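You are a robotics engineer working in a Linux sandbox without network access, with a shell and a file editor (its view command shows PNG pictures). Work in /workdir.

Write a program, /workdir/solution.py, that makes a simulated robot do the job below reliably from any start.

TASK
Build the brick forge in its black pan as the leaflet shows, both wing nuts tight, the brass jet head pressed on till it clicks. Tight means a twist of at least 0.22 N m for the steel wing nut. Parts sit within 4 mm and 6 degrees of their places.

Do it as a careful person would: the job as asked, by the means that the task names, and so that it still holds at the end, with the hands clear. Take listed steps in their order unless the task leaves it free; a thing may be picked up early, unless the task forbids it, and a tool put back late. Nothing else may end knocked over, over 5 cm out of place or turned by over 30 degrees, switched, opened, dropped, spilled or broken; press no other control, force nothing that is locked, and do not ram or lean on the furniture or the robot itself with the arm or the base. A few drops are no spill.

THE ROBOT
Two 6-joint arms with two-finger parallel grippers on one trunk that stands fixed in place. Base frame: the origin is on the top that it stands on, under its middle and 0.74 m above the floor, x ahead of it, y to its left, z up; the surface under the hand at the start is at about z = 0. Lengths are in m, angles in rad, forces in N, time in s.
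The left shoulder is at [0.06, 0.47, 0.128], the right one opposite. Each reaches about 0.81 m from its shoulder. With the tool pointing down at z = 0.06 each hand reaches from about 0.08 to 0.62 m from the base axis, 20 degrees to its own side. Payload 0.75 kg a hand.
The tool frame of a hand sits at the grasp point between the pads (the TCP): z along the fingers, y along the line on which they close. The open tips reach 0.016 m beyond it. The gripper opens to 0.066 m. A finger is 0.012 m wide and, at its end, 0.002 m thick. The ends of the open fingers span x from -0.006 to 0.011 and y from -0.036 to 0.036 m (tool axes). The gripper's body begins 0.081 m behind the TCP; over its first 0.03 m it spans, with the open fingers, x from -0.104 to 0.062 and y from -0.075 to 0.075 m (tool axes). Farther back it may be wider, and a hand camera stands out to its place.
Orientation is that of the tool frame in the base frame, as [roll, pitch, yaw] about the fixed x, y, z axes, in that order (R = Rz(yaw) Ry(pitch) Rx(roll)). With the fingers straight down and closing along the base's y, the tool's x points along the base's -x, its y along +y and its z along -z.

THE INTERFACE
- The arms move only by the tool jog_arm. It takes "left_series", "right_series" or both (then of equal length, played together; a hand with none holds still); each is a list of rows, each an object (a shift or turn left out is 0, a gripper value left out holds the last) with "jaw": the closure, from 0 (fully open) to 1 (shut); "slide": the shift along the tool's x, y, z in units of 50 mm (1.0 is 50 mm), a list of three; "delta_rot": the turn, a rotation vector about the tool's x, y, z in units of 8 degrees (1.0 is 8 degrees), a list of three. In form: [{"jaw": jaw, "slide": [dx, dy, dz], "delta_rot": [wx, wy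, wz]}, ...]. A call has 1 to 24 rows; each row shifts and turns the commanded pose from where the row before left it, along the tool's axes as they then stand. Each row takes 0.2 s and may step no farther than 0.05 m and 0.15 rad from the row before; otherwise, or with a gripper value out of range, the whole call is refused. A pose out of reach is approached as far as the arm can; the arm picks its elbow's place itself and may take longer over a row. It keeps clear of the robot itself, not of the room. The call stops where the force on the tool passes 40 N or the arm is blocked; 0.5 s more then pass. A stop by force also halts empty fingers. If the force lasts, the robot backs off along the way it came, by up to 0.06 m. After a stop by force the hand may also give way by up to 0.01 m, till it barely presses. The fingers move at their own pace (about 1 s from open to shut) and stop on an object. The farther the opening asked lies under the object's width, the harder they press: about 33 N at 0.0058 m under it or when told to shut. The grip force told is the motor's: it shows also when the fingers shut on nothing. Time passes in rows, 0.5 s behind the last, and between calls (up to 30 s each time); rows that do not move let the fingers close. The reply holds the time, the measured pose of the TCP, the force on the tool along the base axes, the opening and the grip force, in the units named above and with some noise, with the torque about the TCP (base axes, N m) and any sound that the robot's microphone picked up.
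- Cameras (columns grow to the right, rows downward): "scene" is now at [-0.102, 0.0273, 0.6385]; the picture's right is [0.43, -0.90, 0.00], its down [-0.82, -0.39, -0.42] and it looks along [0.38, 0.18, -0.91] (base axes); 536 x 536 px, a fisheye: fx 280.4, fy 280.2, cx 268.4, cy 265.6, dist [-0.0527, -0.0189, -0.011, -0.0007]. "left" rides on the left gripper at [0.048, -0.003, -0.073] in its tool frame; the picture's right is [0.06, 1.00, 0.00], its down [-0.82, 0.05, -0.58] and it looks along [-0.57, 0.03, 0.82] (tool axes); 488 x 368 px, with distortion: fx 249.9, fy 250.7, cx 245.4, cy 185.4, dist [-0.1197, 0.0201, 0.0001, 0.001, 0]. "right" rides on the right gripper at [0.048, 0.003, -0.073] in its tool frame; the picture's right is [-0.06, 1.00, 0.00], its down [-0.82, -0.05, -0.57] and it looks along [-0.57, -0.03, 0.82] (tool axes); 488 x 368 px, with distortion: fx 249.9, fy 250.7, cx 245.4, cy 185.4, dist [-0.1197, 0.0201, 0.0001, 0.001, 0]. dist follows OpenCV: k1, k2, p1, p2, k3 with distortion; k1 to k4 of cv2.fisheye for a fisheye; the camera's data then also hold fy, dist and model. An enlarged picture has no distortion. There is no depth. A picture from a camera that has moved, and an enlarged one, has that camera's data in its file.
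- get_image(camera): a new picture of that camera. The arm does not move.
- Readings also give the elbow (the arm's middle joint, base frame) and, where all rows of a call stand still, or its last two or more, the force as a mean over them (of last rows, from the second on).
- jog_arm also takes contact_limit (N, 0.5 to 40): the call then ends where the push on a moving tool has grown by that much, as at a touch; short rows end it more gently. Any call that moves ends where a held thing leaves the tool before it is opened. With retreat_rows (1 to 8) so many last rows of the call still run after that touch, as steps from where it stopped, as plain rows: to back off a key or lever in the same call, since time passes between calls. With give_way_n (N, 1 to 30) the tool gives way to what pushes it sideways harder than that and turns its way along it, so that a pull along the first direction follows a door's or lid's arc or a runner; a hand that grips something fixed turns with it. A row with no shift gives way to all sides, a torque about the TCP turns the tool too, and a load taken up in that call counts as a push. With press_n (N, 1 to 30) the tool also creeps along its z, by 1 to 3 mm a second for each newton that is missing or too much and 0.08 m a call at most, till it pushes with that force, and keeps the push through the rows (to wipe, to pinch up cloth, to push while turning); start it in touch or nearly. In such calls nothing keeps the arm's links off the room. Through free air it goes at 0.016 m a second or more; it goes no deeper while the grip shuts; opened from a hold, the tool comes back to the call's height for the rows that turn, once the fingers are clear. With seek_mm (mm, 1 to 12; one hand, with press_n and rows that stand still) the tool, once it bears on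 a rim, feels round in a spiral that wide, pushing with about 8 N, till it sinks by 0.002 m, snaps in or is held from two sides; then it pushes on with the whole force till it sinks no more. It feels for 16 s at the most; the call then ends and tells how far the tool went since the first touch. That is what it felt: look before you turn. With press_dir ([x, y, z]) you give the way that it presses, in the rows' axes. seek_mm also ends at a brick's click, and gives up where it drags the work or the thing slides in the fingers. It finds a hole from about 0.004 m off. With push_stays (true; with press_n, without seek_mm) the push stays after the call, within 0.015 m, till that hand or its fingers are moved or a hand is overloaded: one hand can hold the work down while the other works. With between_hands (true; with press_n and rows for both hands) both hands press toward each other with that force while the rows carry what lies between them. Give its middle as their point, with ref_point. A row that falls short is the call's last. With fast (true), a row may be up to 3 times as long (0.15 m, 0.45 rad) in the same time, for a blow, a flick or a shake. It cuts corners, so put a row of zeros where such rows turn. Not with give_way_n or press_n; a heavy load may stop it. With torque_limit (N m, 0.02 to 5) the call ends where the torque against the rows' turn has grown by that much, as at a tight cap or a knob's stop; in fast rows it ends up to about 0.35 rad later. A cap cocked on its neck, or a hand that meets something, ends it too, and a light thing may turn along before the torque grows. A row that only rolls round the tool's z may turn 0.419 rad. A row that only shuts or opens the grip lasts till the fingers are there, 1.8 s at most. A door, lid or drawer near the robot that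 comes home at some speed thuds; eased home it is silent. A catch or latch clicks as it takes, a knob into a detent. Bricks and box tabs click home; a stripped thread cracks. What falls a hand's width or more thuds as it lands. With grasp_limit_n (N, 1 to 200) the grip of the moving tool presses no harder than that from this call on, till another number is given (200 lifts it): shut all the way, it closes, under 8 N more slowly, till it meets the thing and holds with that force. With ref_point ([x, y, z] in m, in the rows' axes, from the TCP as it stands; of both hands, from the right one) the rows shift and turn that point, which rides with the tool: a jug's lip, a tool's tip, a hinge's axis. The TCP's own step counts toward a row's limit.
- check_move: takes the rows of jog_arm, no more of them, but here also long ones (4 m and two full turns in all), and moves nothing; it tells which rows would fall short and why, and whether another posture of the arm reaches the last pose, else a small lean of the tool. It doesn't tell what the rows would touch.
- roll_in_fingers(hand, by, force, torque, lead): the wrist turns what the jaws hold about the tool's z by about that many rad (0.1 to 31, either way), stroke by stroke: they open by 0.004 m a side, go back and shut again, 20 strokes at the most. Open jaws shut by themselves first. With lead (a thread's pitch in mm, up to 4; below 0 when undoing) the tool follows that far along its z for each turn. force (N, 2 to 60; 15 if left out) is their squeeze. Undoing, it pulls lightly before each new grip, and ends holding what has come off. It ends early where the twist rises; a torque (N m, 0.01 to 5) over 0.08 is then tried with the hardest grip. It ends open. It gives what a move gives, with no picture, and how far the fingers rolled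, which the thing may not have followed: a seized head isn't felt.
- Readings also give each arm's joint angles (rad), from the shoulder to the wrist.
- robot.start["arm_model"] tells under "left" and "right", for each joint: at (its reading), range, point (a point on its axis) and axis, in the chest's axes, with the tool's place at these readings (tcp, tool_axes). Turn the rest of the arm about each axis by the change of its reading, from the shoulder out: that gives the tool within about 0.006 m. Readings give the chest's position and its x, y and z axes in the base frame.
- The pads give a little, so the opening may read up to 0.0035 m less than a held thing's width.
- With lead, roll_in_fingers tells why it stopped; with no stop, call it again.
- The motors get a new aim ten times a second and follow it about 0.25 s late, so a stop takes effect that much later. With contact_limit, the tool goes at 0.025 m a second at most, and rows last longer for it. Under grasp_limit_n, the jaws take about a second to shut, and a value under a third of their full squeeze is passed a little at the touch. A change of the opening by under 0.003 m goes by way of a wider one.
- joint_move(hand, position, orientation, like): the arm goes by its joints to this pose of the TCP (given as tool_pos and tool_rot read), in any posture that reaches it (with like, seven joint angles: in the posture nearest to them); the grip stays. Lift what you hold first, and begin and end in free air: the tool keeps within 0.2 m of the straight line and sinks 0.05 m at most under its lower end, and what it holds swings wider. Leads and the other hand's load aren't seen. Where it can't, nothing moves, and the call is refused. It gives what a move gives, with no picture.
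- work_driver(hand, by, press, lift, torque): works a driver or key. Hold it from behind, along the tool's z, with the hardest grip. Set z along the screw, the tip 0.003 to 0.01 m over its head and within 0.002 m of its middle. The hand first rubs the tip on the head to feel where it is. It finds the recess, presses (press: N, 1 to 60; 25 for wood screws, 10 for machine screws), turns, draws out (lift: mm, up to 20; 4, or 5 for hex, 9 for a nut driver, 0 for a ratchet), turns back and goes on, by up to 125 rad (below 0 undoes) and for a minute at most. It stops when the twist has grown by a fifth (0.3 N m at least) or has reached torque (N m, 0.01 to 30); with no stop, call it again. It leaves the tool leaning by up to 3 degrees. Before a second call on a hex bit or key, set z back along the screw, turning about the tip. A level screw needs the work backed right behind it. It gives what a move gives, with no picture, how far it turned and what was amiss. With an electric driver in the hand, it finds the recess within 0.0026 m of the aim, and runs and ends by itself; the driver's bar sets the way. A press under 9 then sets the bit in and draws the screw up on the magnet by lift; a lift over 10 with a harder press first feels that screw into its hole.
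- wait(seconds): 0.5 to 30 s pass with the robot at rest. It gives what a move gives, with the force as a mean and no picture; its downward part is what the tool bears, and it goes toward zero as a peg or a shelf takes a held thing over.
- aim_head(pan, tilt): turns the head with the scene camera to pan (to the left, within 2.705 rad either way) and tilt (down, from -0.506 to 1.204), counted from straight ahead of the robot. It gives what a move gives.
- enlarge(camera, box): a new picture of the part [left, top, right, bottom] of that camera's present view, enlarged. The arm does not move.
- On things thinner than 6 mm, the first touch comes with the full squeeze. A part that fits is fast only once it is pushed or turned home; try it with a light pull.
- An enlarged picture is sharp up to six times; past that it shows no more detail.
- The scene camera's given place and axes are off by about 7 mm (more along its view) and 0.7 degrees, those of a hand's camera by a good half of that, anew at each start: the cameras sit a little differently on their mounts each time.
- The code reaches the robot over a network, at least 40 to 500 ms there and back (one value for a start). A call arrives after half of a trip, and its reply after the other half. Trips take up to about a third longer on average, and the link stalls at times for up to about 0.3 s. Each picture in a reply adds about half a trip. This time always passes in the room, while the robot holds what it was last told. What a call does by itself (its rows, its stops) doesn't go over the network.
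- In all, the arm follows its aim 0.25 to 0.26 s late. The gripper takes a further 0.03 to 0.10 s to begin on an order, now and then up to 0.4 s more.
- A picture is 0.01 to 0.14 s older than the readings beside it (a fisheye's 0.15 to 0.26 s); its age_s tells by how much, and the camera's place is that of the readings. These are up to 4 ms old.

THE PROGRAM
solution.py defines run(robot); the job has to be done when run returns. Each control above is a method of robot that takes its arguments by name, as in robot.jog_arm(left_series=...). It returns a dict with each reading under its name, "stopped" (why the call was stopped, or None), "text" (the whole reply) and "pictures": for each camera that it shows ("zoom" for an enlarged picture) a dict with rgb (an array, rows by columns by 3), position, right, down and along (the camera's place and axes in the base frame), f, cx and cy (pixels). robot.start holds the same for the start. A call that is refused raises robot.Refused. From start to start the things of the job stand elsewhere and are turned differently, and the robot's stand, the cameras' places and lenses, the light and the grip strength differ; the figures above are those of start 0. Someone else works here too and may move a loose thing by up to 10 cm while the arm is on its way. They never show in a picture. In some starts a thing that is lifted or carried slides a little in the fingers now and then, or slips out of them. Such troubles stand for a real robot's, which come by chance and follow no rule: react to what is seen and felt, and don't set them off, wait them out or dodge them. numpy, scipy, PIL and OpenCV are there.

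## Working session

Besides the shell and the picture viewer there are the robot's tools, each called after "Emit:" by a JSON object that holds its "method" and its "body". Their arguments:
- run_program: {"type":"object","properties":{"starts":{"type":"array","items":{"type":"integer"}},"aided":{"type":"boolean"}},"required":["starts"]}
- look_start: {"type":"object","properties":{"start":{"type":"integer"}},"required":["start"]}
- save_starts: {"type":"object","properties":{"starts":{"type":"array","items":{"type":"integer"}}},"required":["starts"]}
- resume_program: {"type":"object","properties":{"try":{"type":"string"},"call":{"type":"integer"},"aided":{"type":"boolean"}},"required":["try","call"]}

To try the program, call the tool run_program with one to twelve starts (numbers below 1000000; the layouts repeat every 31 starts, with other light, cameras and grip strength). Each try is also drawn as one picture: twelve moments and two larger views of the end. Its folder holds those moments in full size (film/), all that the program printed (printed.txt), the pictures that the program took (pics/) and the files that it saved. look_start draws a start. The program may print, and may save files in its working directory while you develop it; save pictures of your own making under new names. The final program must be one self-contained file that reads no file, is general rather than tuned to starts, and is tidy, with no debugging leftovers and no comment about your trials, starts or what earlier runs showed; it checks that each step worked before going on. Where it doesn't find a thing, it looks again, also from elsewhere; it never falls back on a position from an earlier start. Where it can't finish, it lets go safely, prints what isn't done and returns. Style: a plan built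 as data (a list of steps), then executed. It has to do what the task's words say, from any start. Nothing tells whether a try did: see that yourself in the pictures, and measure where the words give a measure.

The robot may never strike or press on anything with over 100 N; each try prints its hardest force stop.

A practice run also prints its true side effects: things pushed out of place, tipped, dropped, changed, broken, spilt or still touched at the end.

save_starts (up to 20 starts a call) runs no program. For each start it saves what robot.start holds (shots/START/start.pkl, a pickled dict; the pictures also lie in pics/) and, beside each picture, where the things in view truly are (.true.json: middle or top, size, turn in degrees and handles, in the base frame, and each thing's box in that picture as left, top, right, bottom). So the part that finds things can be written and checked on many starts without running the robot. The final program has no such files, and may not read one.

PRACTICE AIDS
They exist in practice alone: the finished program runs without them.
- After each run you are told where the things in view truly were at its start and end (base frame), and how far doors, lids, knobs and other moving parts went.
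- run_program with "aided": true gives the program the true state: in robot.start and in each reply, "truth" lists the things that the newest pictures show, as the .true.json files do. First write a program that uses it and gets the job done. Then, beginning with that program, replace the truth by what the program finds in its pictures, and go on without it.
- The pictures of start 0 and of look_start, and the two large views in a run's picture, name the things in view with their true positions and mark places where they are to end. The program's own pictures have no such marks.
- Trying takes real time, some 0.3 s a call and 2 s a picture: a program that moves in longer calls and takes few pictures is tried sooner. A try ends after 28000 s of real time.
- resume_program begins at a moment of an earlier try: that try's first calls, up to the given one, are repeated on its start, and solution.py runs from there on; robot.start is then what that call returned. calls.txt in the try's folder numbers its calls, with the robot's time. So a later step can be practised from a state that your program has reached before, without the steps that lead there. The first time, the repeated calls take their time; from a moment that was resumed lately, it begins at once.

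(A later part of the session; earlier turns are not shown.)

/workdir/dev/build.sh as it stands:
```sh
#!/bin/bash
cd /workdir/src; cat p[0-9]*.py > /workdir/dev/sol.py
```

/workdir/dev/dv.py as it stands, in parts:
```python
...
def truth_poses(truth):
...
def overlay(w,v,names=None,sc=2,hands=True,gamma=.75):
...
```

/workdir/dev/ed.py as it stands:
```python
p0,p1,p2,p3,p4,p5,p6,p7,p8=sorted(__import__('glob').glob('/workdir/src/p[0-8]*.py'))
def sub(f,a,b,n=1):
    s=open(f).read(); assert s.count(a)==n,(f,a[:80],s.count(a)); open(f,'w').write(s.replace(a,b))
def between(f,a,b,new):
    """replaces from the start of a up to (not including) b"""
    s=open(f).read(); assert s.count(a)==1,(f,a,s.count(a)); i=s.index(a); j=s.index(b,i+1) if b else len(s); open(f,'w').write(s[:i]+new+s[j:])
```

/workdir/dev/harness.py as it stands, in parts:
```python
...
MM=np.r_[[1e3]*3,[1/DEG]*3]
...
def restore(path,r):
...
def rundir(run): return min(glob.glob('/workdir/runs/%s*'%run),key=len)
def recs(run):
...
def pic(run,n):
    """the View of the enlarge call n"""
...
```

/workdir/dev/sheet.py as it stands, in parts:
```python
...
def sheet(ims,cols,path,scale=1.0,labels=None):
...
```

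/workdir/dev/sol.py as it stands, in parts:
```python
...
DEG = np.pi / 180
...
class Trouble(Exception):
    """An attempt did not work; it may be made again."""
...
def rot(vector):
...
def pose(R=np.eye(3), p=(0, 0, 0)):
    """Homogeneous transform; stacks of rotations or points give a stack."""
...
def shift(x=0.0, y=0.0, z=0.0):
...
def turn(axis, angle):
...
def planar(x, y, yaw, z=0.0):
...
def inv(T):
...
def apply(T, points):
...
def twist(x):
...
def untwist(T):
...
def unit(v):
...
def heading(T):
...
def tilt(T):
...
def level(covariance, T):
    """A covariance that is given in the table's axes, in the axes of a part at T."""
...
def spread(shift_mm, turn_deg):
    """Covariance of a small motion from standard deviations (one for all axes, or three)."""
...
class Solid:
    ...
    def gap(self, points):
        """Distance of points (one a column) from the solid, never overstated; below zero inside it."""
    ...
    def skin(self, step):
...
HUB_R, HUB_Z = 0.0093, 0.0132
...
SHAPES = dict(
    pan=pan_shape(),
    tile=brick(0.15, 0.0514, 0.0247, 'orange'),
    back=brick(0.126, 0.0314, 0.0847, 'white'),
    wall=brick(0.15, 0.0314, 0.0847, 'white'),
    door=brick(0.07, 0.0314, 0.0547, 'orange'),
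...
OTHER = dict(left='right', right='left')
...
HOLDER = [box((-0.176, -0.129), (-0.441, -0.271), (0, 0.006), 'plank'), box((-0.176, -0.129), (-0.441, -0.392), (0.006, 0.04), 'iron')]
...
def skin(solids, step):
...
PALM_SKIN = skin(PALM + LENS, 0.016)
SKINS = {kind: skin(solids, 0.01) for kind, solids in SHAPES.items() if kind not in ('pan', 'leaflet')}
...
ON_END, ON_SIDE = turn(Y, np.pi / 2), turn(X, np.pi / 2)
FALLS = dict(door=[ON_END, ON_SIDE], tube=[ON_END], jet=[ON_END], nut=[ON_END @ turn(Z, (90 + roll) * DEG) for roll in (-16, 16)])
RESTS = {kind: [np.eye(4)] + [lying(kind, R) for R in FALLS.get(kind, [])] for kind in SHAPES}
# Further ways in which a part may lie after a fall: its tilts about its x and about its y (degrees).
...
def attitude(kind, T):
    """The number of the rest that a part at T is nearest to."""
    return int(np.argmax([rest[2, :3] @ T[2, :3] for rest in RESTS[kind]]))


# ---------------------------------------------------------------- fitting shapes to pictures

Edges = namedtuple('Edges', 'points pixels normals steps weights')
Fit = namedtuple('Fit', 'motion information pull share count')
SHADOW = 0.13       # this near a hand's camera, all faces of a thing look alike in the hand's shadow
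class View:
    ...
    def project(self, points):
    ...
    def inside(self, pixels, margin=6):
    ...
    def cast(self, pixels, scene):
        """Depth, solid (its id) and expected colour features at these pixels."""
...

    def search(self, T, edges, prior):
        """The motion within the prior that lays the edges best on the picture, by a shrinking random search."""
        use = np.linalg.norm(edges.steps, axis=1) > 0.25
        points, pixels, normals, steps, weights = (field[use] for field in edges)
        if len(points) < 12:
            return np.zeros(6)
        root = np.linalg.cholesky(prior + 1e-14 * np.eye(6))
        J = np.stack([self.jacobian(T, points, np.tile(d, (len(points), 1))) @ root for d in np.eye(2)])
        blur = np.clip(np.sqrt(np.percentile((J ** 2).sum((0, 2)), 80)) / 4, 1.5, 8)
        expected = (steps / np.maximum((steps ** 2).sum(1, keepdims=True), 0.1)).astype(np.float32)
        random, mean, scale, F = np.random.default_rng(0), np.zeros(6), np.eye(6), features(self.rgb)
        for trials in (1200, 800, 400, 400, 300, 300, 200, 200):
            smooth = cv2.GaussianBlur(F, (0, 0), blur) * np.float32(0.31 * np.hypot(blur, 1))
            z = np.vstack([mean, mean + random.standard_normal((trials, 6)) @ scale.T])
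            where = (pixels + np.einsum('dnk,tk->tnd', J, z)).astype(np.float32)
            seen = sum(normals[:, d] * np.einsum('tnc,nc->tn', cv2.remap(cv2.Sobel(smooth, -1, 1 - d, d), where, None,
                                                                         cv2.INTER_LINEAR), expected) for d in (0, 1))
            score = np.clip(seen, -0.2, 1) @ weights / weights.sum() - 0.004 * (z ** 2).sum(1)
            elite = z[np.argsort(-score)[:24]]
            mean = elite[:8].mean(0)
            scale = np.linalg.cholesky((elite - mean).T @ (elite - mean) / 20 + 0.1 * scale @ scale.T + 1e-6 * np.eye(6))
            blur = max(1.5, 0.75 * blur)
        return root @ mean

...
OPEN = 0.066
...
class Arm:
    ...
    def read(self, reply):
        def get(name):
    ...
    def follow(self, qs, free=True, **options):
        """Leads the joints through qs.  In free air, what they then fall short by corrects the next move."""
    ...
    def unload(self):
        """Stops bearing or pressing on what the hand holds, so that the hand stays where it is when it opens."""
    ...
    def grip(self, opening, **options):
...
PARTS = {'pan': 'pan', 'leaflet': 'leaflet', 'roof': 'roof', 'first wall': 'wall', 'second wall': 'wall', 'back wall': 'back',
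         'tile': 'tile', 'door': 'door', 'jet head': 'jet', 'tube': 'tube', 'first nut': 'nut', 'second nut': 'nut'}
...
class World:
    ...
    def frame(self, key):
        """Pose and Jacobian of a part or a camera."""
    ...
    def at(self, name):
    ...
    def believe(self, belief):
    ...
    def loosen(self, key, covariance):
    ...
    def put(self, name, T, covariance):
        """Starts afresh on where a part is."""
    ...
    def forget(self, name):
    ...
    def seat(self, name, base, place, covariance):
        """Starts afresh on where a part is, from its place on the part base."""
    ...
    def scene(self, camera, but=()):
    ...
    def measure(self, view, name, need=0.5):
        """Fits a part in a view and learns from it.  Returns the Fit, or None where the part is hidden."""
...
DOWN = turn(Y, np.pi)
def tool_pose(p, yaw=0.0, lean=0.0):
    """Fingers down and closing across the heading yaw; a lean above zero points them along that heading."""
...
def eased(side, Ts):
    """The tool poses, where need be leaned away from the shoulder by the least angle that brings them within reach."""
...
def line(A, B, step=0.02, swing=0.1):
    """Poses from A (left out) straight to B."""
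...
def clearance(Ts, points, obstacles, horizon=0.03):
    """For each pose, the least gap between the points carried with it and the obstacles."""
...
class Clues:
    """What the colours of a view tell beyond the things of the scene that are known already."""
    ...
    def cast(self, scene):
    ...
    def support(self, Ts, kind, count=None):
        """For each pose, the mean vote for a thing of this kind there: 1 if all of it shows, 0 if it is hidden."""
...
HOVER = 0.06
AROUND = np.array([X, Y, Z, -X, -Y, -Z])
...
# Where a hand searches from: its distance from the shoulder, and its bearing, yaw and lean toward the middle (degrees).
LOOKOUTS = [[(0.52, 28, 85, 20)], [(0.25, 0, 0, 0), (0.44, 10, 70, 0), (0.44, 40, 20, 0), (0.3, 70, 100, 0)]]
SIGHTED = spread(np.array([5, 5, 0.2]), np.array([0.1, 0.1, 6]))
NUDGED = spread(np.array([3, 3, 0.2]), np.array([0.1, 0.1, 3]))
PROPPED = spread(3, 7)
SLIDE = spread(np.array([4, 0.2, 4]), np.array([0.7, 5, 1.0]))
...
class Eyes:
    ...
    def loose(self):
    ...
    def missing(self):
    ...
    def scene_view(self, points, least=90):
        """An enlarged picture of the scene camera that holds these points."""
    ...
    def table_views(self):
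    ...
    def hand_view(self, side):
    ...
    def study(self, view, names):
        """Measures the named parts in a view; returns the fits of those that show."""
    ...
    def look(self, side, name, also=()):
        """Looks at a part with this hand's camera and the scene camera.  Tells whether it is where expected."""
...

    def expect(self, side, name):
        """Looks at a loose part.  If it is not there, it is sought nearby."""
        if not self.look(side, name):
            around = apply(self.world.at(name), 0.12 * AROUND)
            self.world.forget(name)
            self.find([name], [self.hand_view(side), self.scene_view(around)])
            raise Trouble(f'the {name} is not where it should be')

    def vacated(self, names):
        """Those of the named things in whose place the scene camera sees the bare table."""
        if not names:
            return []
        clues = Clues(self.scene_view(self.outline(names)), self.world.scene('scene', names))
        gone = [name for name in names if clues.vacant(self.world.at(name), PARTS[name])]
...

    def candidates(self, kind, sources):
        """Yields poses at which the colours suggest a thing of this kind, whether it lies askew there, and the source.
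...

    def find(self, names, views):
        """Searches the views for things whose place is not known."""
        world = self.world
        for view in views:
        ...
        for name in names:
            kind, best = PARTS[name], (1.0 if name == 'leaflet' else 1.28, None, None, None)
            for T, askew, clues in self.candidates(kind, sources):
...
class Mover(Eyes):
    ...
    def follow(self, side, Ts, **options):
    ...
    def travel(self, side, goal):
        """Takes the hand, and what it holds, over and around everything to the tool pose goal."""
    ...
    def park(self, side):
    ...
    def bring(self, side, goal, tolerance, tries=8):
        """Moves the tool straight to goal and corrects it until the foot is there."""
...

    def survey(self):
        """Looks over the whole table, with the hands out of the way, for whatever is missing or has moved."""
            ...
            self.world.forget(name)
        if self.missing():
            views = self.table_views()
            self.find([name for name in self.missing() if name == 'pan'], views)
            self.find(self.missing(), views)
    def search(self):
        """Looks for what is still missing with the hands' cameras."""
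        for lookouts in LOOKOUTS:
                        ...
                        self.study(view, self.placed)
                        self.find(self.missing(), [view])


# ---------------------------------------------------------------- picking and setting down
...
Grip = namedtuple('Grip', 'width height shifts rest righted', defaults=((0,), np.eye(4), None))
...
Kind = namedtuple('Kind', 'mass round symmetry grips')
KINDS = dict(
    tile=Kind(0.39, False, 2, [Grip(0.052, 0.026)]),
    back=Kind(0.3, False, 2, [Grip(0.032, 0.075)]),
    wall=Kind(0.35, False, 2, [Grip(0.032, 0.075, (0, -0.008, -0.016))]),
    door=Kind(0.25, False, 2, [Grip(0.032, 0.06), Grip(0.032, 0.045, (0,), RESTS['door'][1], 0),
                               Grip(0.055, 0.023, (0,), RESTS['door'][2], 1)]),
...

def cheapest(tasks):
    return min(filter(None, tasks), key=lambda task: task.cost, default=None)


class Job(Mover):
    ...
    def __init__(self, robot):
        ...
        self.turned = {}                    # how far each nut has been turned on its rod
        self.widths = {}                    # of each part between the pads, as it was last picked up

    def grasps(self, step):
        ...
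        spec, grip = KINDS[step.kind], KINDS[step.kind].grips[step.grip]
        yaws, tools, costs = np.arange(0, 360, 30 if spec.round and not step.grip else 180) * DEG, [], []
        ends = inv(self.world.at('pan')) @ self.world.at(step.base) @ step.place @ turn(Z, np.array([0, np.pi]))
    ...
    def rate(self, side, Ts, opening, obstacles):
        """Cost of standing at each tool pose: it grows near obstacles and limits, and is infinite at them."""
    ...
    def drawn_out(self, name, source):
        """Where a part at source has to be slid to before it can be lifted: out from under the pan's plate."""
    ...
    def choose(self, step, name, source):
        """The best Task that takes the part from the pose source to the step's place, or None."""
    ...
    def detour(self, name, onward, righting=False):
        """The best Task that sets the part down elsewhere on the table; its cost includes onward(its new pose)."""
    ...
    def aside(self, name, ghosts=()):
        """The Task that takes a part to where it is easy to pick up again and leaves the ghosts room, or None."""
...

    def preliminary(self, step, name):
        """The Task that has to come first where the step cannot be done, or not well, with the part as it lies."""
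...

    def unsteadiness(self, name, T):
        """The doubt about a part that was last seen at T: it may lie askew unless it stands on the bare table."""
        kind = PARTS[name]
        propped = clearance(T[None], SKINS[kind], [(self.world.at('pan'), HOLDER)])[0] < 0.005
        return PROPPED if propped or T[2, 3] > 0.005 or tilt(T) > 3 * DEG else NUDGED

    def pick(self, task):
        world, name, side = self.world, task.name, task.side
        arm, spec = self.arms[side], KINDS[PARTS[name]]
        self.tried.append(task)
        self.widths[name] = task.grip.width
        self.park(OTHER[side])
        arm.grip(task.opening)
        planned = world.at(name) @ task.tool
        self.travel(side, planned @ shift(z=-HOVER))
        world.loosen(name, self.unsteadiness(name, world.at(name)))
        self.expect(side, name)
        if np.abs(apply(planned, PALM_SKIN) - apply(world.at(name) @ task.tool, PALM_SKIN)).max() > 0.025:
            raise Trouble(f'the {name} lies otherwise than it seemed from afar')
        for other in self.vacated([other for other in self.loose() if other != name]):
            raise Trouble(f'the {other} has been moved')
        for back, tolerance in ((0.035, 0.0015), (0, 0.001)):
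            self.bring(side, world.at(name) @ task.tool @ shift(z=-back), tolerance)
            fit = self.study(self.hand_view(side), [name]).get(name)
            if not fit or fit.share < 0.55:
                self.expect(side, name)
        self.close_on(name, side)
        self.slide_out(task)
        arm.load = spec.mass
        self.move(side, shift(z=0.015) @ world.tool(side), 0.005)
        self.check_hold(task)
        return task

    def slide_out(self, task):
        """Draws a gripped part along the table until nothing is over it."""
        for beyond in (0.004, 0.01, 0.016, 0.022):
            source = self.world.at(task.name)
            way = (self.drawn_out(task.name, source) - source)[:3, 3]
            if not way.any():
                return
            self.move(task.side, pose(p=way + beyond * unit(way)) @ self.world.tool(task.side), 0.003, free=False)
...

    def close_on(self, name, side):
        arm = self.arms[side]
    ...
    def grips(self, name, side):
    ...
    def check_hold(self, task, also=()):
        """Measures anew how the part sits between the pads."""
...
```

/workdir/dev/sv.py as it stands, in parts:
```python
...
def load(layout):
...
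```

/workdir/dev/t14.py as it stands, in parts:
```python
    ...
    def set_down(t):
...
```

```bash
cd /workdir; grep -E "\] (W|TRUE)" runs/037_start2/log.txt | cut -c1-150
```

```text
[45 106] W 0 push 4 ang 0.0 hand -0.1 F [  8.8 -12.5  -3.8] T [ 0.87 -0.1   0.06] 0.0516 None
[46 108] W 1 push 8 ang -0.0 hand -0.1 F [ 10.2 -18.   -7.3] T [ 0.85 -0.6   0.25] 0.0516 None
[47 109] W 2 push 12 ang -0.1 hand -0.6 F [  9.9 -19.4 -10. ] T [ 0.77 -0.59  0.38] 0.0516 None
[48 109] TRUE [([0.371, 0.148, 0.012], -114.0, 1)]
[49 110] W 3 push 16 ang -0.3 hand -1.3 F [ 12.5 -21.4 -10.7] T [ 0.73 -0.33  0.49] 0.0516 None
[50 112] W 4 push 18 ang -1.0 hand -2.3 F [ 13.4 -23.4 -11.3] T [0.41 0.01 0.57] 0.0516 None
[51 113] W 5 push 19 ang -1.7 hand -3.5 F [ 12.2 -22.5 -11.7] T [ 0.13 -0.13  0.67] 0.0516 None
[52 113] TRUE [([0.373, 0.151, 0.012], -117.0, 1)]
[53 114] W 6 push 21 ang -2.9 hand -5.4 F [ 10.6 -22.3  -9.3] T [-0.05  0.08  0.5 ] 0.0516 None
[54 116] W 7 push 22 ang -4.9 hand -6.9 F [ 11.3 -23.9 -10.5] T [ 0.39 -0.04  0.61] 0.0516 None
[55 117] W 8 push 24 ang -6.3 hand -8.7 F [ 11.6 -23.9 -10.5] T [ 0.34 -0.12  0.55] 0.0516 None
[56 117] TRUE [([0.377, 0.156, 0.012], -122.0, 1)]
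[57 118] W 9 push 25 ang -8.1 hand -10.1 F [ 11.3 -24.9  -9.6] T [ 0.46 -0.2   0.71] 0.0517 None
[58 119] W 10 push 27 ang -9.4 hand -10.8 F [  8.5 -24.3 -11.4] T [ 0.03 -0.41  0.88] 0.0516 None
[59 120] W 11 push 28 ang -10.1 hand -11.5 F [  7.4 -23.8 -10.9] T [ 0.1  -0.45  0.87] 0.0516 None
[60 120] TRUE [([0.379, 0.159, 0.013], -124.0, 1)]
[61 122] W 12 push 30 ang -10.7 hand -12.8 F [  6.4 -24.   -9.1] T [ 0.54 -0.52  0.81] 0.0517 None
[62 123] W 13 push 31 ang -11.7 hand -13.5 F [  4.3 -24.2  -9.2] T [ 0.35 -0.63  0.88] 0.0517 None
[63 124] W 14 push 33 ang -12.5 hand -14.2 F [  7.1 -25.   -8.6] T [ 0.41 -0.19  0.86] 0.0517 None
[64 124] TRUE [([0.38, 0.162, 0.013], -126.0, 1)]
[65 126] W 15 push 34 ang -13.1 hand -15.2 F [  3.7 -21.8  -6.2] T [ 0.08 -0.25  0.81] 0.0517 None
[66 127] W 16 push 38 ang -14.1 hand -15.9 F [  2.1 -25.   -6.8] T [ 0.48 -0.49  0.98] 0.0517 None
[67 128] W 17 push 40 ang -14.9 hand -16.9 F [ -0.5 -23.6  -5.6] T [ 0.47 -0.57  0.97] 0.0517 None
[68 128] TRUE [([0.382, 0.165, 0.013], -129.0, 1)]
[69 130] W 18 push 44 ang -15.8 hand -18.3 F [ -6.3 -20.2  -1.2] T [ 0.55 -0.69  0.94] 0.0515 None
[70 131] W 19 push 48 ang -17.1 hand -19.5 F [ -9.5 -19.5   1.2] T [ 0.31 -0.64  1.  ] 0.052 None
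[71 132] W 20 push 52 ang -18.0 hand -20.5 F [-15.  -16.9   2.3] T [ 0.24 -0.37  1.07] 0.052 None
[72 132] TRUE [([0.384, 0.168, 0.013], -132.0, 1)]
[73 134] W 21 push 56 ang -18.9 hand -22.3 F [-17.6 -15.3   3.5] T [ 0.42 -0.29  0.96] 0.0521 None
[74 135] W 22 push 60 ang -20.2 hand -23.9 F [-2.5  1.9 -0.8] T [-0.02 -0.15  0.02] 0.0521 stopped in row 1 (left hand): the arm was blocked (hand on 
[77 138] TRUE [([0.385, 0.171, 0.013], -134.0, 1)]
```

```bash
cd /workdir/dev; export OMP_NUM_THREADS=1 OPENBLAS_NUM_THREADS=1; python3 - <<'E'
from dv import *
G=pickle.load(open('survey_truth.pkl','rb'))
for l in range(31):
    P=G[l]['poses']['pan']; P=planar(*(np.round((P[:2,3]-(.387,0))/.05)*.05+(.387,0)),0); th={}
    for c in ('scene','left','right'):
        for t in json.load(open(f'/workdir/shots/{l}/pics/000_{c}.true.json'))['things']: th[(t['name'],tuple(t['centre']))]=t
    out=[]
    for k,T,t in truth_poses(list(th.values())):
        if k=='leaflet' or t['tilt']>80: continue
        pts=apply(inv(P)@T,skin(SHAPES[k],.002)); pts=pts[pts[:,2]<.028]
        d=np.max([pts[:,0]-.097,-.1346-pts[:,0],np.abs(pts[:,1])-.104],0).min()
        if d<.008: out.append('%s %.0f'%(k,d*1e3))
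    print(l,out) if out else 0
E
grep -l "out" /dev/null; for r in /workdir/runs/02[679]_* /workdir/runs/032_*; do awk '/PICK/{p=$0; n=0} /contact/{n++; if(n==1 && p!="" && prev!~/look/){}} {prev=$0}' $r/log.txt; done 2>/dev/null
```

```text
0 ['jet 5']
1 ['door 2']
2 ['tile -9', 'roof 8']
3 ['tile -1', 'roof -19']
4 ['roof 3']
9 ['roof -63']
10 ['roof -53']
12 ['tile -1', 'roof -3']
14 ['jet 0']
15 ['roof -57']
21 ['roof -21']
23 ['roof -5']
24 ['door -1', 'nut 3']
26 ['nut 5']
30 ['back -0', 'jet 4']
```

```bash
cd /workdir/dev; export OMP_NUM_THREADS=1 OPENBLAS_NUM_THREADS=1; cat > t36.py <<'E'
from harness import *
run='034_start24'
job=restore(rundir(run)+'/state_survey.pkl',None); w=job.world
ns=[r[0] for r in recs(run) if r[1]=='enlarge']; print([(r[0],r[2]['camera'][0]) for r in recs(run) if r[1]=='enlarge'])
ims=[];lab=[]
for n in ns:
    v=pic(run,n); u=v.project(np.array([[.085,-.351,.06]]))[0]
    if v.inside(u,0) and (np.array([.085,-.351,.06])-v.T[:3,3])@v.T[:3,2]>0: ims.append(v.rgb); lab.append(n)
sheet(ims,3,'/tmp/a.png',1,lab)
E
python3 t36.py
```

```text
[(7, 's'), (8, 's'), (9, 's'), (10, 's'), (11, 's'), (12, 's'), (15, 'r'), (17, 'r'), (20, 'r'), (26, 'l'), (28, 'l'), (31, 'l'), (34, 'l'), (39, 'r'), (43, 'l'), (46, 'l'), (49, 'l'), (52, 'l'), (57, 'r'), (60, 'r'), (63, 'r'), (65, 'r')]
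```

View /tmp/a.png

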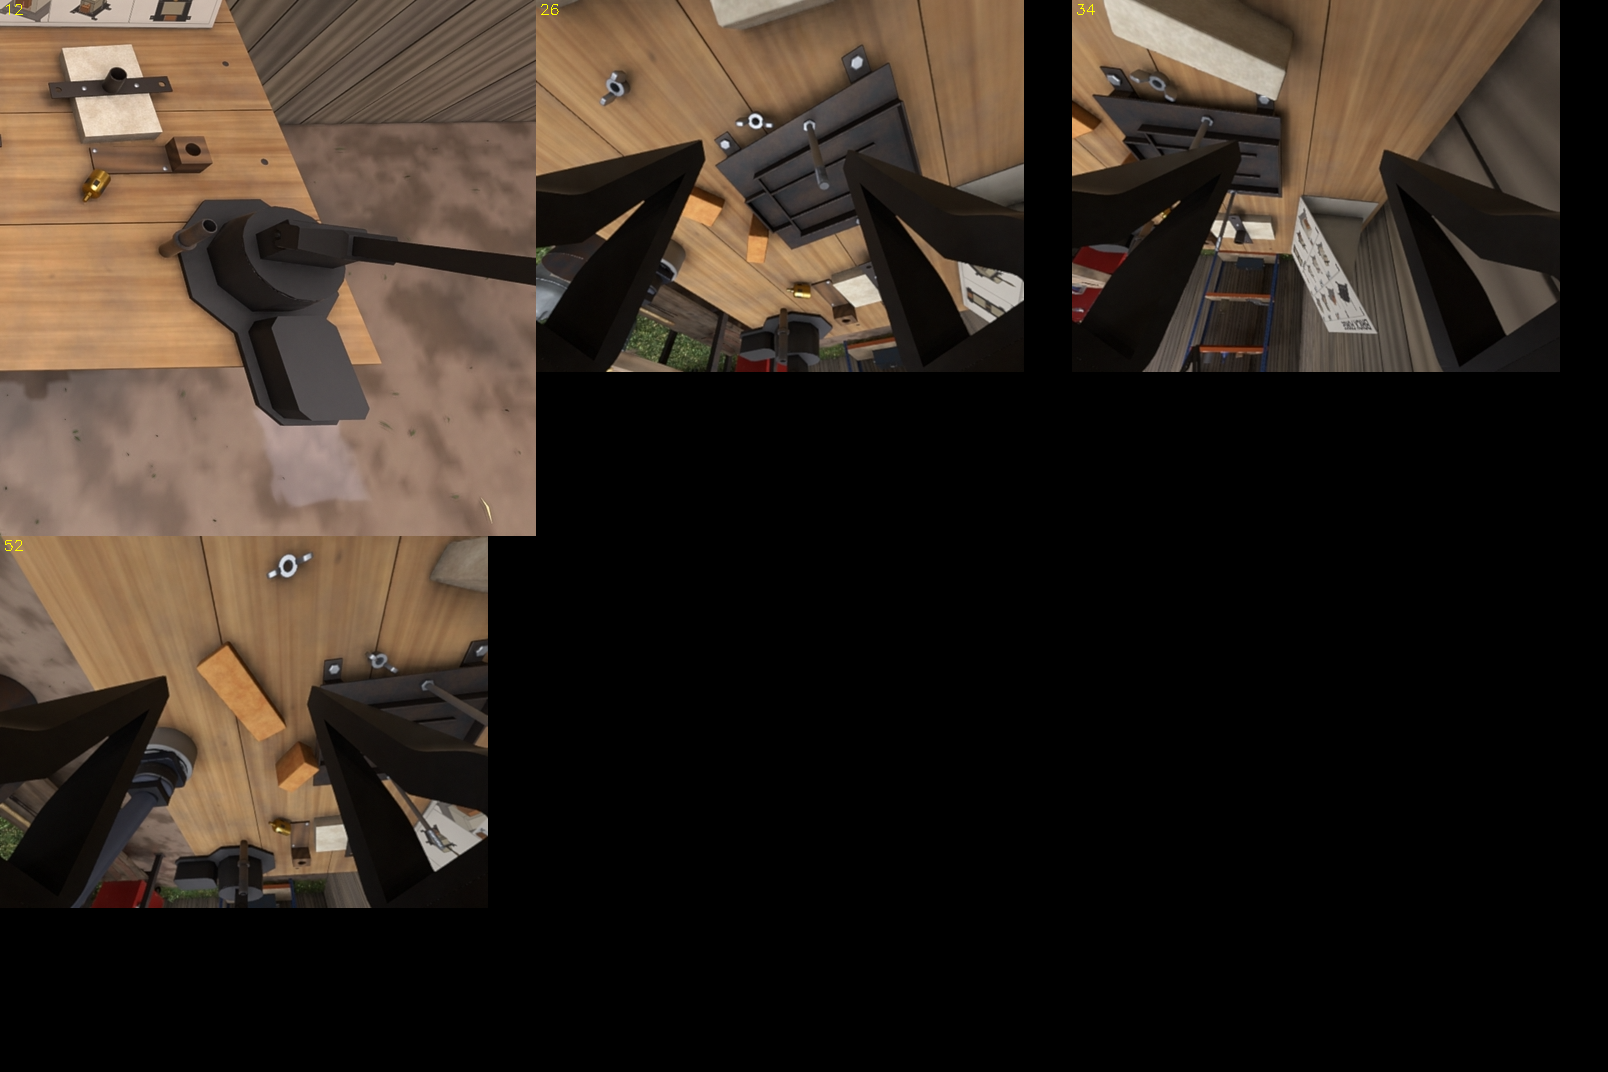

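```bash
cd /workdir/dev; export OMP_NUM_THREADS=1 OPENBLAS_NUM_THREADS=1; cat > t36.py <<'E'
from harness import *
run='034_start24'
job=restore(rundir(run)+'/state_survey.pkl',None); w=job.world
for r in recs(run):
    if r[0]<=12 and 'left_opening' in r[3]: 
        for a in job.arms.values(): a.read(r[3])
v=pic(run,12); w.head=v.told; v.T=w.at('scene'); job.begun=False
c=Clues(v,w.scene('scene'))
for T,askew,cl in job.candidates('tube',[c]):
    w.put('tube',T,level(SIGHTED,T)); f=w.measure(v,'tube',need=np.inf); w.forget('tube')
    print(T[:3,3]*1e3,'%.0f'%(tilt(T)/DEG),'%.2f'%c.support(T,'tube'),f and '%.2f/%d %.2f'%(f.share,f.count,c.support(T@twist(f.motion),'tube')))
T=shift(.088,-.35); w.put('tube',T,SIGHTED); f=w.measure(v,'tube'); print(f.share,f.count,f.motion*MM,c.support(w.at('tube'),'tube'))
im=overlay(w,v,['tube'],sc=1); 
g=np.mgrid[0:v.size[1],0:v.size[0]][::-1].reshape(2,-1).T; d,o,_=v.cast(g.astype(float),[(np.eye(4),TRUNK)]); o=o.reshape(v.size[::-1]); e=np.zeros(o.shape,bool); e[1:]|=o[1:]!=o[:-1]; e[:,1:]|=o[:,1:]!=o[:,:-1]; im[e]=(255,255,0)
k=list(COLOURS).index('iron'); vo=np.dstack([(c.votes[k]>0)*255,(c.votes[k]==0)*120,(c.votes[k]<-1)*255]).astype(np.uint8)
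sheet([im[130:450,100:420],vo[130:450,100:420]],2,'/tmp/a.png',2)
E
python3 t36.py
```

```text
[  90. -348.    0.] 0 0.50 0.76/34 0.48
[  86. -336.    0.] 0 0.33 0.77/32 0.45
[  98. -360.    0.] 0 0.30 0.50/27 0.27
[ 214.   -344.      5.93] 0 0.23 0.31/65 0.06
[ 257.9  -421.95   19.94] 90 0.48 0.26/52 0.18
[ 227.77 -315.42   19.93] 90 0.48 0.44/68 0.20
[ 270.96 -425.67   19.93] 90 0.44 0.23/58 0.40
[ 248.23 -432.58   19.93] 90 0.44 0.26/53 0.17
0.7622139547909211 32.86168843507767 [ 2.63 -0.5  -0.2  -0.03 -0.03  0.29] 0.46482759673019947
```

View /tmp/a.png

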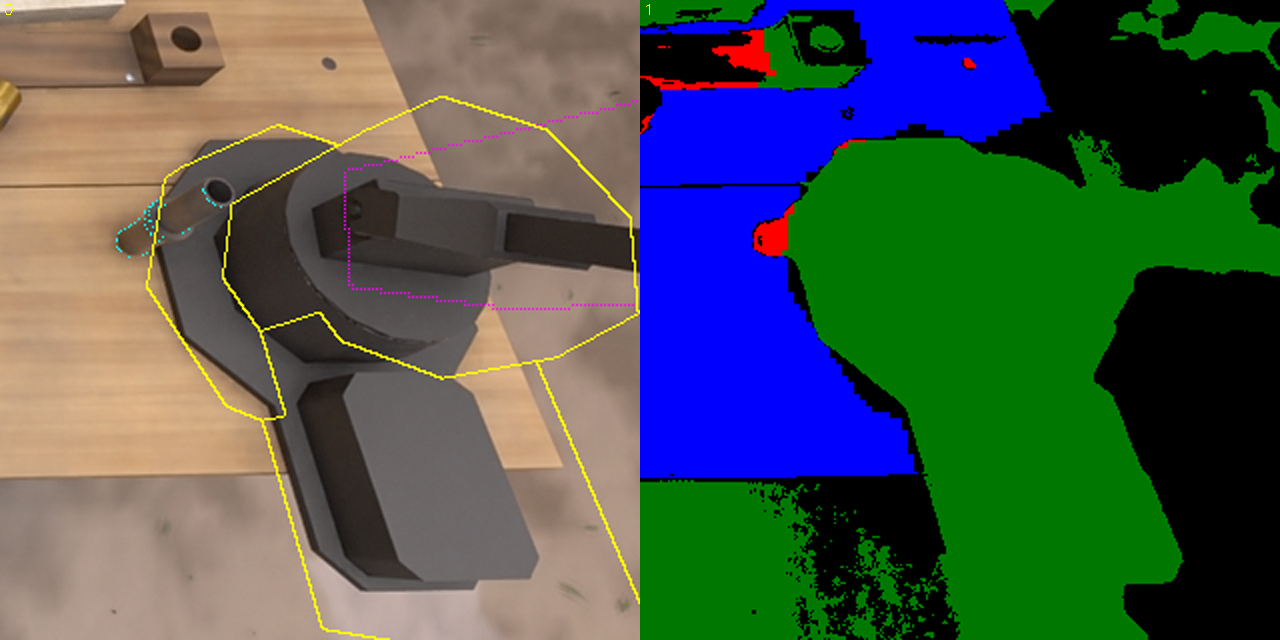

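```bash
cd /workdir; for r in runs/02[679]_* runs/032_*; do awk -v r=$r '/PICK/{p=$4; n=0} /  mv .*contact/{ if (p=="roof" && n<=7) print r,$0} /  mv /{n++}' $r/log.txt; done 2>/dev/null | cut -c1-140 | head -20; cat dev/t32.py
```

```text
runs/026_start10 [211 329]   mv right 22 err [8.6, -12.6, -0.3, -0.4, -0.3, -1.3] F [4.4, 10.0, -1.0] contact
runs/026_start12 [210 316]   mv right 6 err [-1.9, -1.7, -0.1, -0.3, 0.0, 0.7] F [7.1, 6.4, -0.6] contact
runs/026_start15 [205 293]   mv right 24 err [7.0, -11.1, 0.0, -0.8, 0.2, -0.5] F [5.1, 9.9, 0.0] contact
runs/026_start15 [245 368]   mv right 6 err [4.3, -3.5, 2.1, -0.4, 0.0, -1.7] F [-5.0, -0.6, -0.2] contact
runs/026_start3 [209 361]   mv right 10 err [3.1, -4.5, 0.2, -0.4, 0.2, -0.8] F [5.1, 7.2, 0.3] contact
runs/027_start10 [229 377]   mv right 23 err [1.3, -5.7, -0.2, 0.1, 0.1, 0.5] F [6.0, 5.0, -2.0] contact
runs/027_start12 [239 365]   mv right 7 err [-1.8, -1.5, -0.3, -0.2, 0.0, 0.1] F [7.6, 5.0, 0.0] contact
runs/027_start15 [218 310]   mv right 26 err [3.2, -5.0, -0.1, 0.0, 0.1, -0.1] F [5.3, 4.7, -2.4] contact
runs/027_start3 [212 366]   mv right 11 err [1.7, -4.0, 0.0, -0.3, 0.0, -0.2] F [5.0, 6.1, -1.6] contact
runs/027_start4 [282 432]   mv right 3 err [0.2, -1.9, 0.5, -0.0, -0.1, -0.5] F [3.9, 3.5, -0.3] contact
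"""planner on fallen parts in a built forge"""
from t14 import *
rng=np.random.default_rng(int(sys.argv[1]))
for kind in sys.argv[2:]:
  for trial in range(10):
    job=mk(0); w=job.world; job.begun=True
    for step in PLAN:
        if step.lead is None: continue
        n=[n for n in job.loose() if PARTS[n]==step.kind][0]
        if step.kind==kind: break
        w.put(n,w.at(step.base)@step.place,NUDGED); job.placed.append(n)
    if kind=='nut': w.forget('second nut')
    while True:
        k=rng.integers(1,len(RESTS[kind])); T=planar(rng.uniform(.12,.5),rng.uniform(-.35,.35),rng.uniform(0,6.3))@RESTS[kind][k]
        if clearance(T[None],SKINS[kind],job.obstacles([n])+[(w.at('pan')@shift(z=-.02),SHAPES['pan'][:1])])[0]>.01: break
    w.put(n,T,NUDGED); out=[]
    def pick(t): out.append('%s%.0f(%.1f)'%(t.side[0].upper(),-np.arcsin((w.at(t.name)@t.tool)[2,0])/DEG,t.cost)); return t
    def set_down(t): out.append('[%s]>%s a%d'%(t.name,(w.at(t.base)@t.place)[:2,3],attitude(PARTS[t.name],t.spot))); w.put(t.name,w.at(t.base)@t.spot,NUDGED)
    job.pick=pick; job.set_down=set_down; t0=time.time()
    try: job.fetch(step._replace(place=DOOR_LEANING) if kind=='door' else step)
    except Trouble: out.append('NONE')
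    print(kind,k,T[:2,3],'%.0fs'%(time.time()-t0),*out,flush=True)
```

```bash
cd /workdir/dev; export OMP_NUM_THREADS=1 OPENBLAS_NUM_THREADS=1; cat > e3.py <<'E'
from ed import *
sub(p1,'''FALLS = dict(door=[ON_END, ON_SIDE], tube=[ON_END], jet=[ON_END], nut=[ON_END @ turn(Z, (90 + roll) * DEG) for roll in (-16, 16)])''',
'''FALLS = dict(door=[ON_END, ON_SIDE], tube=[ON_END], jet=[ON_END],
             nut=[turn(Y, pitch * DEG) @ turn(Z, roll * DEG) for pitch, roll in ((90, 74), (90, 106), (121, 90))])''')
sub(p1,'''    return int(np.argmax([rest[2, :3] @ T[2, :3] for rest in RESTS[kind]]))
''','''    return int(np.argmax([rest[2, :3] @ T[2, :3] for rest in RESTS[kind]]))


def ground(kind, T):
    """The frame under the middle of a part at T that is level if the part lies in one of its rests."""
    return T @ inv(RESTS[kind][attitude(kind, T)])
''')
# looking
sub(p7,'''(0.44, 40, 20, 0), (0.3, 70, 100, 0)]]''','''(0.44, 40, 20, 0), (0.3, 70, 100, 0), (0.2, 40, 160, 0)]]''')
sub(p7,'''PROPPED = spread(3, 7)''','''FALLEN, PROPPED = spread(2.5, 2.5), spread(3, 7)''')
between(p7,'''    def expect(self, side, name):''','''    def vacated(''','''    def seek(self, side, name, near):
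        """Searches for a part near a point."""
        self.world.forget(name)
        self.find([name], [self.hand_view(side), self.scene_view(near + 0.12 * AROUND)])

    def see_lying(self, side, name):
        """Tells apart, from nearby, the ways of lying that look alike from afar."""
        world, kind, view = self.world, PARTS[name], self.hand_view(side)
        before, under, found = world.belief(), ground(kind, world.at(name)), []
        under = inv(world.at('pan')) @ planar(*under[:2, 3], heading(under), under[2, 3])
        for rest, yaw in itertools.product(RESTS[kind][1:], (0, np.pi)):
            world.believe(before)
            world.seat(name, 'pan', under @ turn(Z, yaw) @ rest, FALLEN + level(SIGHTED, rest) / 2)
            fit = world.measure(view, name)
            found.append((fit.share if fit else 0, world.belief()))
        share, belief = max(found, key=lambda row: row[0])
        world.believe(belief if share > 0.6 else before)

    def expect(self, side, name):
        """Looks at a loose part.  If it is not there, it is sought nearby."""
        if not self.look(side, name):
            self.seek(side, name, self.world.at(name)[:3, 3])
            raise Trouble(f'the {name} is not where it should be')

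''')
sub(p7,'''    def find(self, names, views):
        """Searches the views for things whose place is not known."""''','''    def find(self, names, views, least=1.28):
        """Searches the views for things whose place is not known.  A clear sighting scores nearly 2."""''')
sub(p7,'''(1.0 if name == 'leaflet' else 1.28, None, None, None)''','''(1.0 if name == 'leaflet' else least, None, None, None)''')
sub(p7,'''        """Looks for what is still missing with the hands' cameras."""''','''        """Looks for what is still missing with the hands' cameras; at last, a doubtful sighting has to do."""''')
sub(p7,'''                        self.find(self.missing(), [view])
''','''                        self.find(self.missing(), [view])
        self.survey(least=1.05)
''')
between(p7,'''    def survey(self):''','''    def search(''','''    def survey(self, **options):
        """Looks over the whole table, with the hands out of the way, for whatever is missing or has moved."""
        for side in self.arms:
            self.park(side)
        for name in self.vacated(self.loose()):
            self.world.forget(name)
        if self.missing():
            views = self.table_views()
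            self.find([name for name in self.missing() if name == 'pan'], views)
            self.find(self.missing(), views, **options)

''')
sub(p7,'''        self.survey(least=1.05)
''','''        if self.missing():
            self.survey(least=1.05)
''')
# grips
between(p7,'''    door=Kind(''','''LEANS = ''','''    door=Kind(0.25, False, 2, [Grip(0.032, 0.06, (0, -0.02)), Grip(0.032, 0.045, (0,), RESTS['door'][1], 0),
                               Grip(0.055, 0.023, (0,), RESTS['door'][2], 1)]),
    roof=Kind(0.6, True, 2, [Grip(0.0284, 0.049)]),
    nut=Kind(0.03, False, 2, [Grip(2 * HUB_R, 0.0195), Grip(0.047, 0.022, (0,), turn(Z, np.pi / 2))]
             + [Grip(0.047, 0, (0,), shift(-0.011) @ rest, righted) for rest, righted in zip(RESTS['nut'][1:], (0, 0, 1))]
             + [Grip(0.0045, 0.029, (0,), shift(wing)) for wing in (-0.0185, 0.0185)]),
    tube=Kind(0.1, True, 12, [Grip(0.021, 0.097), Grip(0.021, 0.119), Grip(0.021, 0.0145, (0,), shift(-0.03) @ RESTS['tube'][1], 0)]),
    jet=Kind(0.1, True, 12, [Grip(0.03, 0.024), Grip(0.03, 0.04), Grip(0.03, 0.015, (0,), RESTS['jet'][1], 0)]))
''')
sub(p7,'''30 if spec.round and not step.grip else 180''','''30 if spec.round and grip.righted is None else 180''')
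sub(p7,'''AIMS = ''','''ROLLS = np.arange(-35, 36, 5) * DEG     # of a hand that takes a brick aslant, about the brick's length
WEDGED = 22         # N of pull that no loose part withstands
AIMS = ''')
sub(p7,'''

def cheapest(tasks):''','''# A part is slid over the table: the hand takes it at the pose tool and follows the path, both in the frame of the part as it lay.
Drag = namedtuple('Drag', 'cost name side opening tool path')


def cheapest(tasks):''')
sub(p7,'''        self.widths = {} ''','''        self.wedged = None                  # the part that did not follow a pull
        self.widths = {} ''')
between(p7,'''    def preliminary(self, step, name):''','''    def unsteadiness(''','''    def holds(self, name, side, tools, obstacles):
        """Cost of bringing the wide open hand to a part at each of these poses in its frame."""
        Ts = self.world.at(name) @ tools
        return np.maximum(self.rate(side, Ts, OPEN, obstacles), self.rate(side, eased(side, Ts @ shift(z=-HOVER)), OPEN, obstacles))

    def haul(self, name):
        """The best Drag that brings a far part within easy reach.  Taken aslant, the part tips to suit the pads."""
        kind, source, obstacles, drags = PARTS[name], self.world.at(name), self.obstacles([name]), []
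        moves = np.array([planar(*(distance * rot(angle * Z)[:2, 0]), yaw) for distance in (0.03, 0.05, 0.07, 0.1)
                          for angle in np.arange(0, 360, 22.5) * DEG for yaw in np.arange(-40, 41, 20) * DEG])
        moves = [move for move in moves if clearance(line(source, source @ move), SKINS[kind][::3], obstacles, 0.01).min() > 0.008]
        for side, yaw, lean in itertools.product(self.arms if moves else (), (0, np.pi), np.array([0, 20, -20]) * DEG):
            def hold(roll):
                return shift(z=KINDS[kind].grips[0].height - 0.003) @ turn(X, roll) @ tool_pose(0 * Z, yaw, lean)

            costs = self.holds(name, side, hold(ROLLS), self.obstacles()) + 2 * np.abs(ROLLS) + abs(lean)
            roll = ROLLS[costs.argmin()]
            ends = np.array(moves) @ hold(roll.clip(-10 * DEG, 10 * DEG))
            costs = costs.min() + self.rate(side, source @ ends, OPEN, obstacles)
            drags += [(cost + np.abs(untwist(move)) @ (3, 3, 0, 0, 0, 0.2), move, Drag(0, name, side, OPEN, hold(roll), end))
                      for cost, move, end in zip(costs, moves, ends) if np.isfinite(cost)]
        return cheapest(drag._replace(cost=1 + cost + self.access(name, source @ move, obstacles), path=line(drag.tool, drag.path, 0.004))
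                        for cost, move, drag in sorted(drags, key=lambda row: row[0])[:60])

    def pry(self, name):
        """The Drag that levers a wedged part out from under the plate by its free end, or first a Task that makes room for that."""
        kind, source, pan = PARTS[name], self.world.at(name), self.world.at('pan')
        jam = SKINS[kind][SHAPES['pan'][0].gap(apply(inv(pan) @ source, SKINS[kind]).T).argmin()] * (1, 1, 0)
        end = -np.sign(jam[0]) * (SHAPES[kind][0].half[0] - 0.018) * (not KINDS[kind].round) * X
        sense = np.sign(np.cross(end - jam, jam - apply(inv(source), pan[:3, 3]))[2])
        swing = pose(p=jam) @ turn(Z, sense * np.arange(1, 31) * 1.5 * DEG) @ pose(p=-jam)
        ghosts = [(source @ T, SHAPES[kind]) for T in swing[::-6]]
        for other in (other for other in self.loose() if other != name and PARTS[other] in KINDS):
            if clearance(self.world.at(other)[None], SKINS[PARTS[other]], ghosts, 0.05)[0] < 0.045:
                return self.aside(other, ghosts)
        tools = tool_pose(end + (KINDS[kind].grips[0].height - 0.004) * Z, np.array([0, np.pi]))
        return cheapest(Drag(cost, name, side, OPEN, tool, swing @ tool) for side in self.arms
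                        for tool, cost in zip(tools, self.holds(name, side, tools, self.obstacles([name]))
                                              + self.rate(side, source @ swing[-1] @ tools, OPEN, [])))

    def preliminary(self, step, name):
        """The Task or Drag that has to come first where the step cannot be done, or not well, with the part as it lies."""
        source, obstacles = self.world.at(name), self.obstacles([name])

        def onward(T):
            if attitude(step.kind, T):
                return self.access(name, T, obstacles, righting=True) + 1
            return getattr(self.choose(step, name, T), 'cost', np.inf) + 0.3

        access, fallen = self.access(name, source, obstacles), attitude(step.kind, source)
        tasks = [self.haul(name)] if access > 2 and not fallen else []
        if np.isfinite(access):
            return cheapest(tasks + [fallen and self.detour(name, onward, righting=True) or self.detour(name, onward)])
        return cheapest(tasks + [self.aside(other) for other in self.loose() if other != name and PARTS[other] in KINDS
                                 and np.isfinite(self.access(name, source, self.obstacles([name, other])))])

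    def fetch(self, step):
        """Picks up a part for the step.  First it may be freed, dragged, set down elsewhere or righted, or a neighbour be moved."""
        for rounds in range(7):
            names = [name for name in self.loose() if PARTS[name] == step.kind]
            direct = cheapest(self.choose(step, name, self.world.at(name)) for name in names)
            task = self.pry(self.wedged) if self.wedged in names else None
            if not task and direct and (rounds or direct.cost < 1.6):
                return self.pick(direct)
            task = task or cheapest([direct] + [self.preliminary(step, name) for name in names])
            if not task:
                break
            if task is direct:
                return self.pick(direct)
            self.drag(task) if isinstance(task, Drag) else self.set_down(self.pick(task))
        raise Trouble(f'no {step.kind} can be reached' if names else f'no {step.kind} is in sight')

''')
sub(p7,'''    return min(filter(None, tasks), key=lambda task: task.cost, default=None)''','''    return min((task for task in tasks if task and np.isfinite(task.cost)), key=lambda task: task.cost, default=None)''')
between(p7,'''    def unsteadiness(''','''    def close_on(''','''    def unsteadiness(self, name, T):
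        """The doubt about a part that was last seen at T: it may lie askew unless it rests on the bare table."""
        kind = PARTS[name]
        under, propped = ground(kind, T), clearance(T[None], SKINS[kind], [(self.world.at('pan'), HOLDER)])[0] < 0.005
        return PROPPED if propped or under[2, 3] > 0.005 or tilt(under) > 3 * DEG else FALLEN if attitude(kind, T) else NUDGED

    def reach_for(self, task):
        """Brings the open fingers around a part, by sight."""
        world, name, side = self.world, task.name, task.side
        planned = world.at(name) @ task.tool
        self.park(OTHER[side])
        self.arms[side].grip(task.opening)
        self.travel(side, planned @ shift(z=-HOVER))
        world.loosen(name, self.unsteadiness(name, world.at(name)))
        self.expect(side, name)
        if attitude(PARTS[name], world.at(name)):
            self.see_lying(side, name)
        if np.abs(apply(planned, PALM_SKIN) - apply(world.at(name) @ task.tool, PALM_SKIN)).max() > 0.025:
            raise Trouble(f'the {name} lies otherwise than it seemed from afar')
        for other in self.vacated([other for other in self.loose() if other != name]):
            raise Trouble(f'the {other} has been moved')
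        for back, tolerance in ((0.035, 0.0015), (0, 0.001)):
            self.bring(side, world.at(name) @ task.tool @ shift(z=-back), tolerance)
            fit = self.study(self.hand_view(side), [name]).get(name)
            if not fit or fit.share < 0.55:
                self.expect(side, name)

    def drag(self, task):
        name, side, arm = task.name, task.side, self.arms[task.side]
        self.reach_for(task)
        path, self.wedged = self.world.at(name) @ task.path, None
        self.world.forget(name)
        arm.grip(0)
        self.follow(side, eased(side, path), free=False)
        arm.unload()
        arm.grip(OPEN)
        self.move(side, self.world.tool(side) @ shift(z=-HOVER), 0.008)
        self.seek(side, name, path[-1, :3, 3])

    def pick(self, task):
        self.tried.append(task)
        self.widths[task.name] = task.grip.width
        self.reach_for(task)
        self.close_on(task.name, task.side)
        self.slide_out(task)
        self.arms[task.side].load = KINDS[PARTS[task.name]].mass
        self.move(task.side, shift(z=0.015) @ self.world.tool(task.side), 0.005)
        self.check_hold(task)
        return task

    def slide_out(self, task):
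        """Draws a gripped part along the table until nothing is over it."""
        for beyond in (0.004, 0.01, 0.016, 0.022):
            source, tool = self.world.at(task.name), self.world.tool(task.side)
            way = (self.drawn_out(task.name, source) - source)[:3, 3]
            if not way.any():
                return
            for T in line(tool, pose(p=way + beyond * unit(way)) @ tool, 0.008):
                self.follow(task.side, eased(task.side, T[None]), free=False)
                if np.linalg.norm(self.arms[task.side].force[:2]) > WEDGED:
                    self.wedged = task.name
                    raise Trouble(f'the {task.name} is wedged under the pan')
            self.check_hold(task)
        raise Trouble(f'the {task.name} does not come out from under the pan')

''')
E
python3 e3.py && bash build.sh && python3 - <<'E'
import re
s=open('t14.py').read()
s=s.replace("    job.pick=pick; job.set_down=set_down\n","""    def drag(t):
        M=t.path[-1]; r=Rotation.from_matrix((t.tool@DOWN)[:3,:3]).as_euler('ZYX'); T=w.at(t.name); e=T@M@inv(t.tool); c=(T@M@shift(z=.07))[:3,3]
        out.append('DRAG[%s]%s(%.1f) %s>%s '%(t.name,t.side[0],t.cost,(r/DEG).round(),(T@M)[:2,3])); job.wedged=None
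        h=(T@M@inv(t.tool))[:3,0]; p=(T@M)[:3,3]-((T@planar(0,0,np.arctan2(h[1],h[0])-heading(T)))[:3,:3]@t.tool[:3,3])
        w.put(t.name,planar(p[0],p[1],np.arctan2(h[1],h[0])),NUDGED)
    job.pick=pick; job.set_down=set_down; job.drag=drag
    if abs(w.at('tile')[:2,3]-(.37,.148)).max()<.01: job.wedged='tile'
""")
open('t14.py','w').write(s)
E
(timeout 550 python3 t14.py 20 22 24 2 > /tmp/o1.txt 2>&1 &) ; timeout 550 python3 t14.py 26 28 23 30 > /tmp/o2.txt 2>&1; sleep 20; cat /tmp/o1.txt /tmp/o2.txt
```

```text
20 39s  | tile L20(1.3) | back DRAG[back wall]l(4.8) [168.  16. -37.]>[0.54 0.08] L27(0.9 g10.4/10.3) | wall L41(0.9 g4.6/10.4) | wall L10(1.0) | roof R34(0.7) | nut L0(0.1) | nut R0(0.8)[second nut]>[ 0.17 -0.09]>R0(0.2) | tube L34(0.6) | jet R41(1.4) | door R10(1.7)
22 33s  | tile L20(1.4) | back DRAG[back wall]l(2.4) [180.  -0. -20.]>[0.57 0.21] L34(0.6) | wall R20(0.6) | wall L20(0.6) | roof R34(0.7) | nut L0(0.1) | nut R0(0.1) | tube R-56(1.8)[tube]>[0.17 0.09]>L34(0.6) | jet R27(0.7) | door R0(1.0)
24 31s  | tile L20(1.3) | back L34(0.6) | wall L41(0.9 g2.7/10.4) | wall L20(0.6) | roof R34(0.7) | nut L0(0.1) | nut L34(1.8) out[6. 6.][first nut]>[0.17 0.09]>R0(0.4) | tube R34(0.8) | jet R-90(3.5n)[jet head]>[ 0.2  -0.15]>R-42(2.3)[jet head]>[ 0.2  -0.15]>R27(0.7) | door L0(1.0) out[-12.   0.]
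2 25s  | tile L0(0.0)[first wall]>[0.17 0.09]>DRAG[tile]l(0.3) [180.  -0.   0.]>[0.4  0.23] L20(1.3) out[-20.  20.] | back L34(0.6) | wall R20(0.6) | wall L20(0.6) | roof R27(0.7 g7.1/10.6) | nut L0(0.1) | nut L10(0.5)[second nut]>[ 0.2  -0.09]>R0(0.1) | tube R34(0.6) | jet R27(0.7) | door R0(1.0)
26 149s  | tile L0(1.5)[tile]>[0.17 0.09]>R20(1.2) | back L41(1.5 g5.6/10.7) | wall L0(0.9)[first wall]>[0.17 0.09]>R20(0.6) | wall L10(0.6) | roof R20(0.3) | nut L0(0.8) | nut NONE | tube R20(0.3) | jet R20(1.1) | door R0(1.0)
28 42s  | tile L10(1.3 g6.4/10.4) | back DRAG[back wall]l(2.7) [ 5. 19. 16.]>[0.59 0.2 ] L34(0.6) | wall L41(0.9 g3.9/10.4) | wall L10(0.6) | roof R34(0.7) | nut L0(0.1) | nut L0(0.5)[second nut]>[ 0.17 -0.09]>R0(0.1) | tube R34(0.6) | jet R56(4.1n)[jet head]>[ 0.17 -0.09]>L27(0.7) | door L0(1.0)
23 26s  | tile L20(1.3) | back L41(1.5 g10.7/9.9) | wall L41(0.9 g8.6/10.4) | wall L20(0.6) | roof R34(0.7) out[ 14. -14.] | nut L0(0.1) | nut R0(0.7)[second nut]>[ 0.17 -0.12]>R0(0.1) | tube R34(0.6) | jet R27(0.8) | door R10(1.7)
30 56s  | tile L20(1.3) | back L41(1.2 g10.6/9.9) out[8. 0.] | wall L41(0.9 g8.9/10.4) | wall L20(0.6) | roof R34(0.7) | nut L0(0.1) | nut L48(1.4)[second nut]>[0.17 0.  ]>R0(0.1) | tube R56(2.8)[tube]>[0.17 0.03]>L-56(1.8)[tube]>[0.17 0.09]>L34(0.6) | jet R48(1.7) out[-6. -6.] | door R0(1.0)
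```

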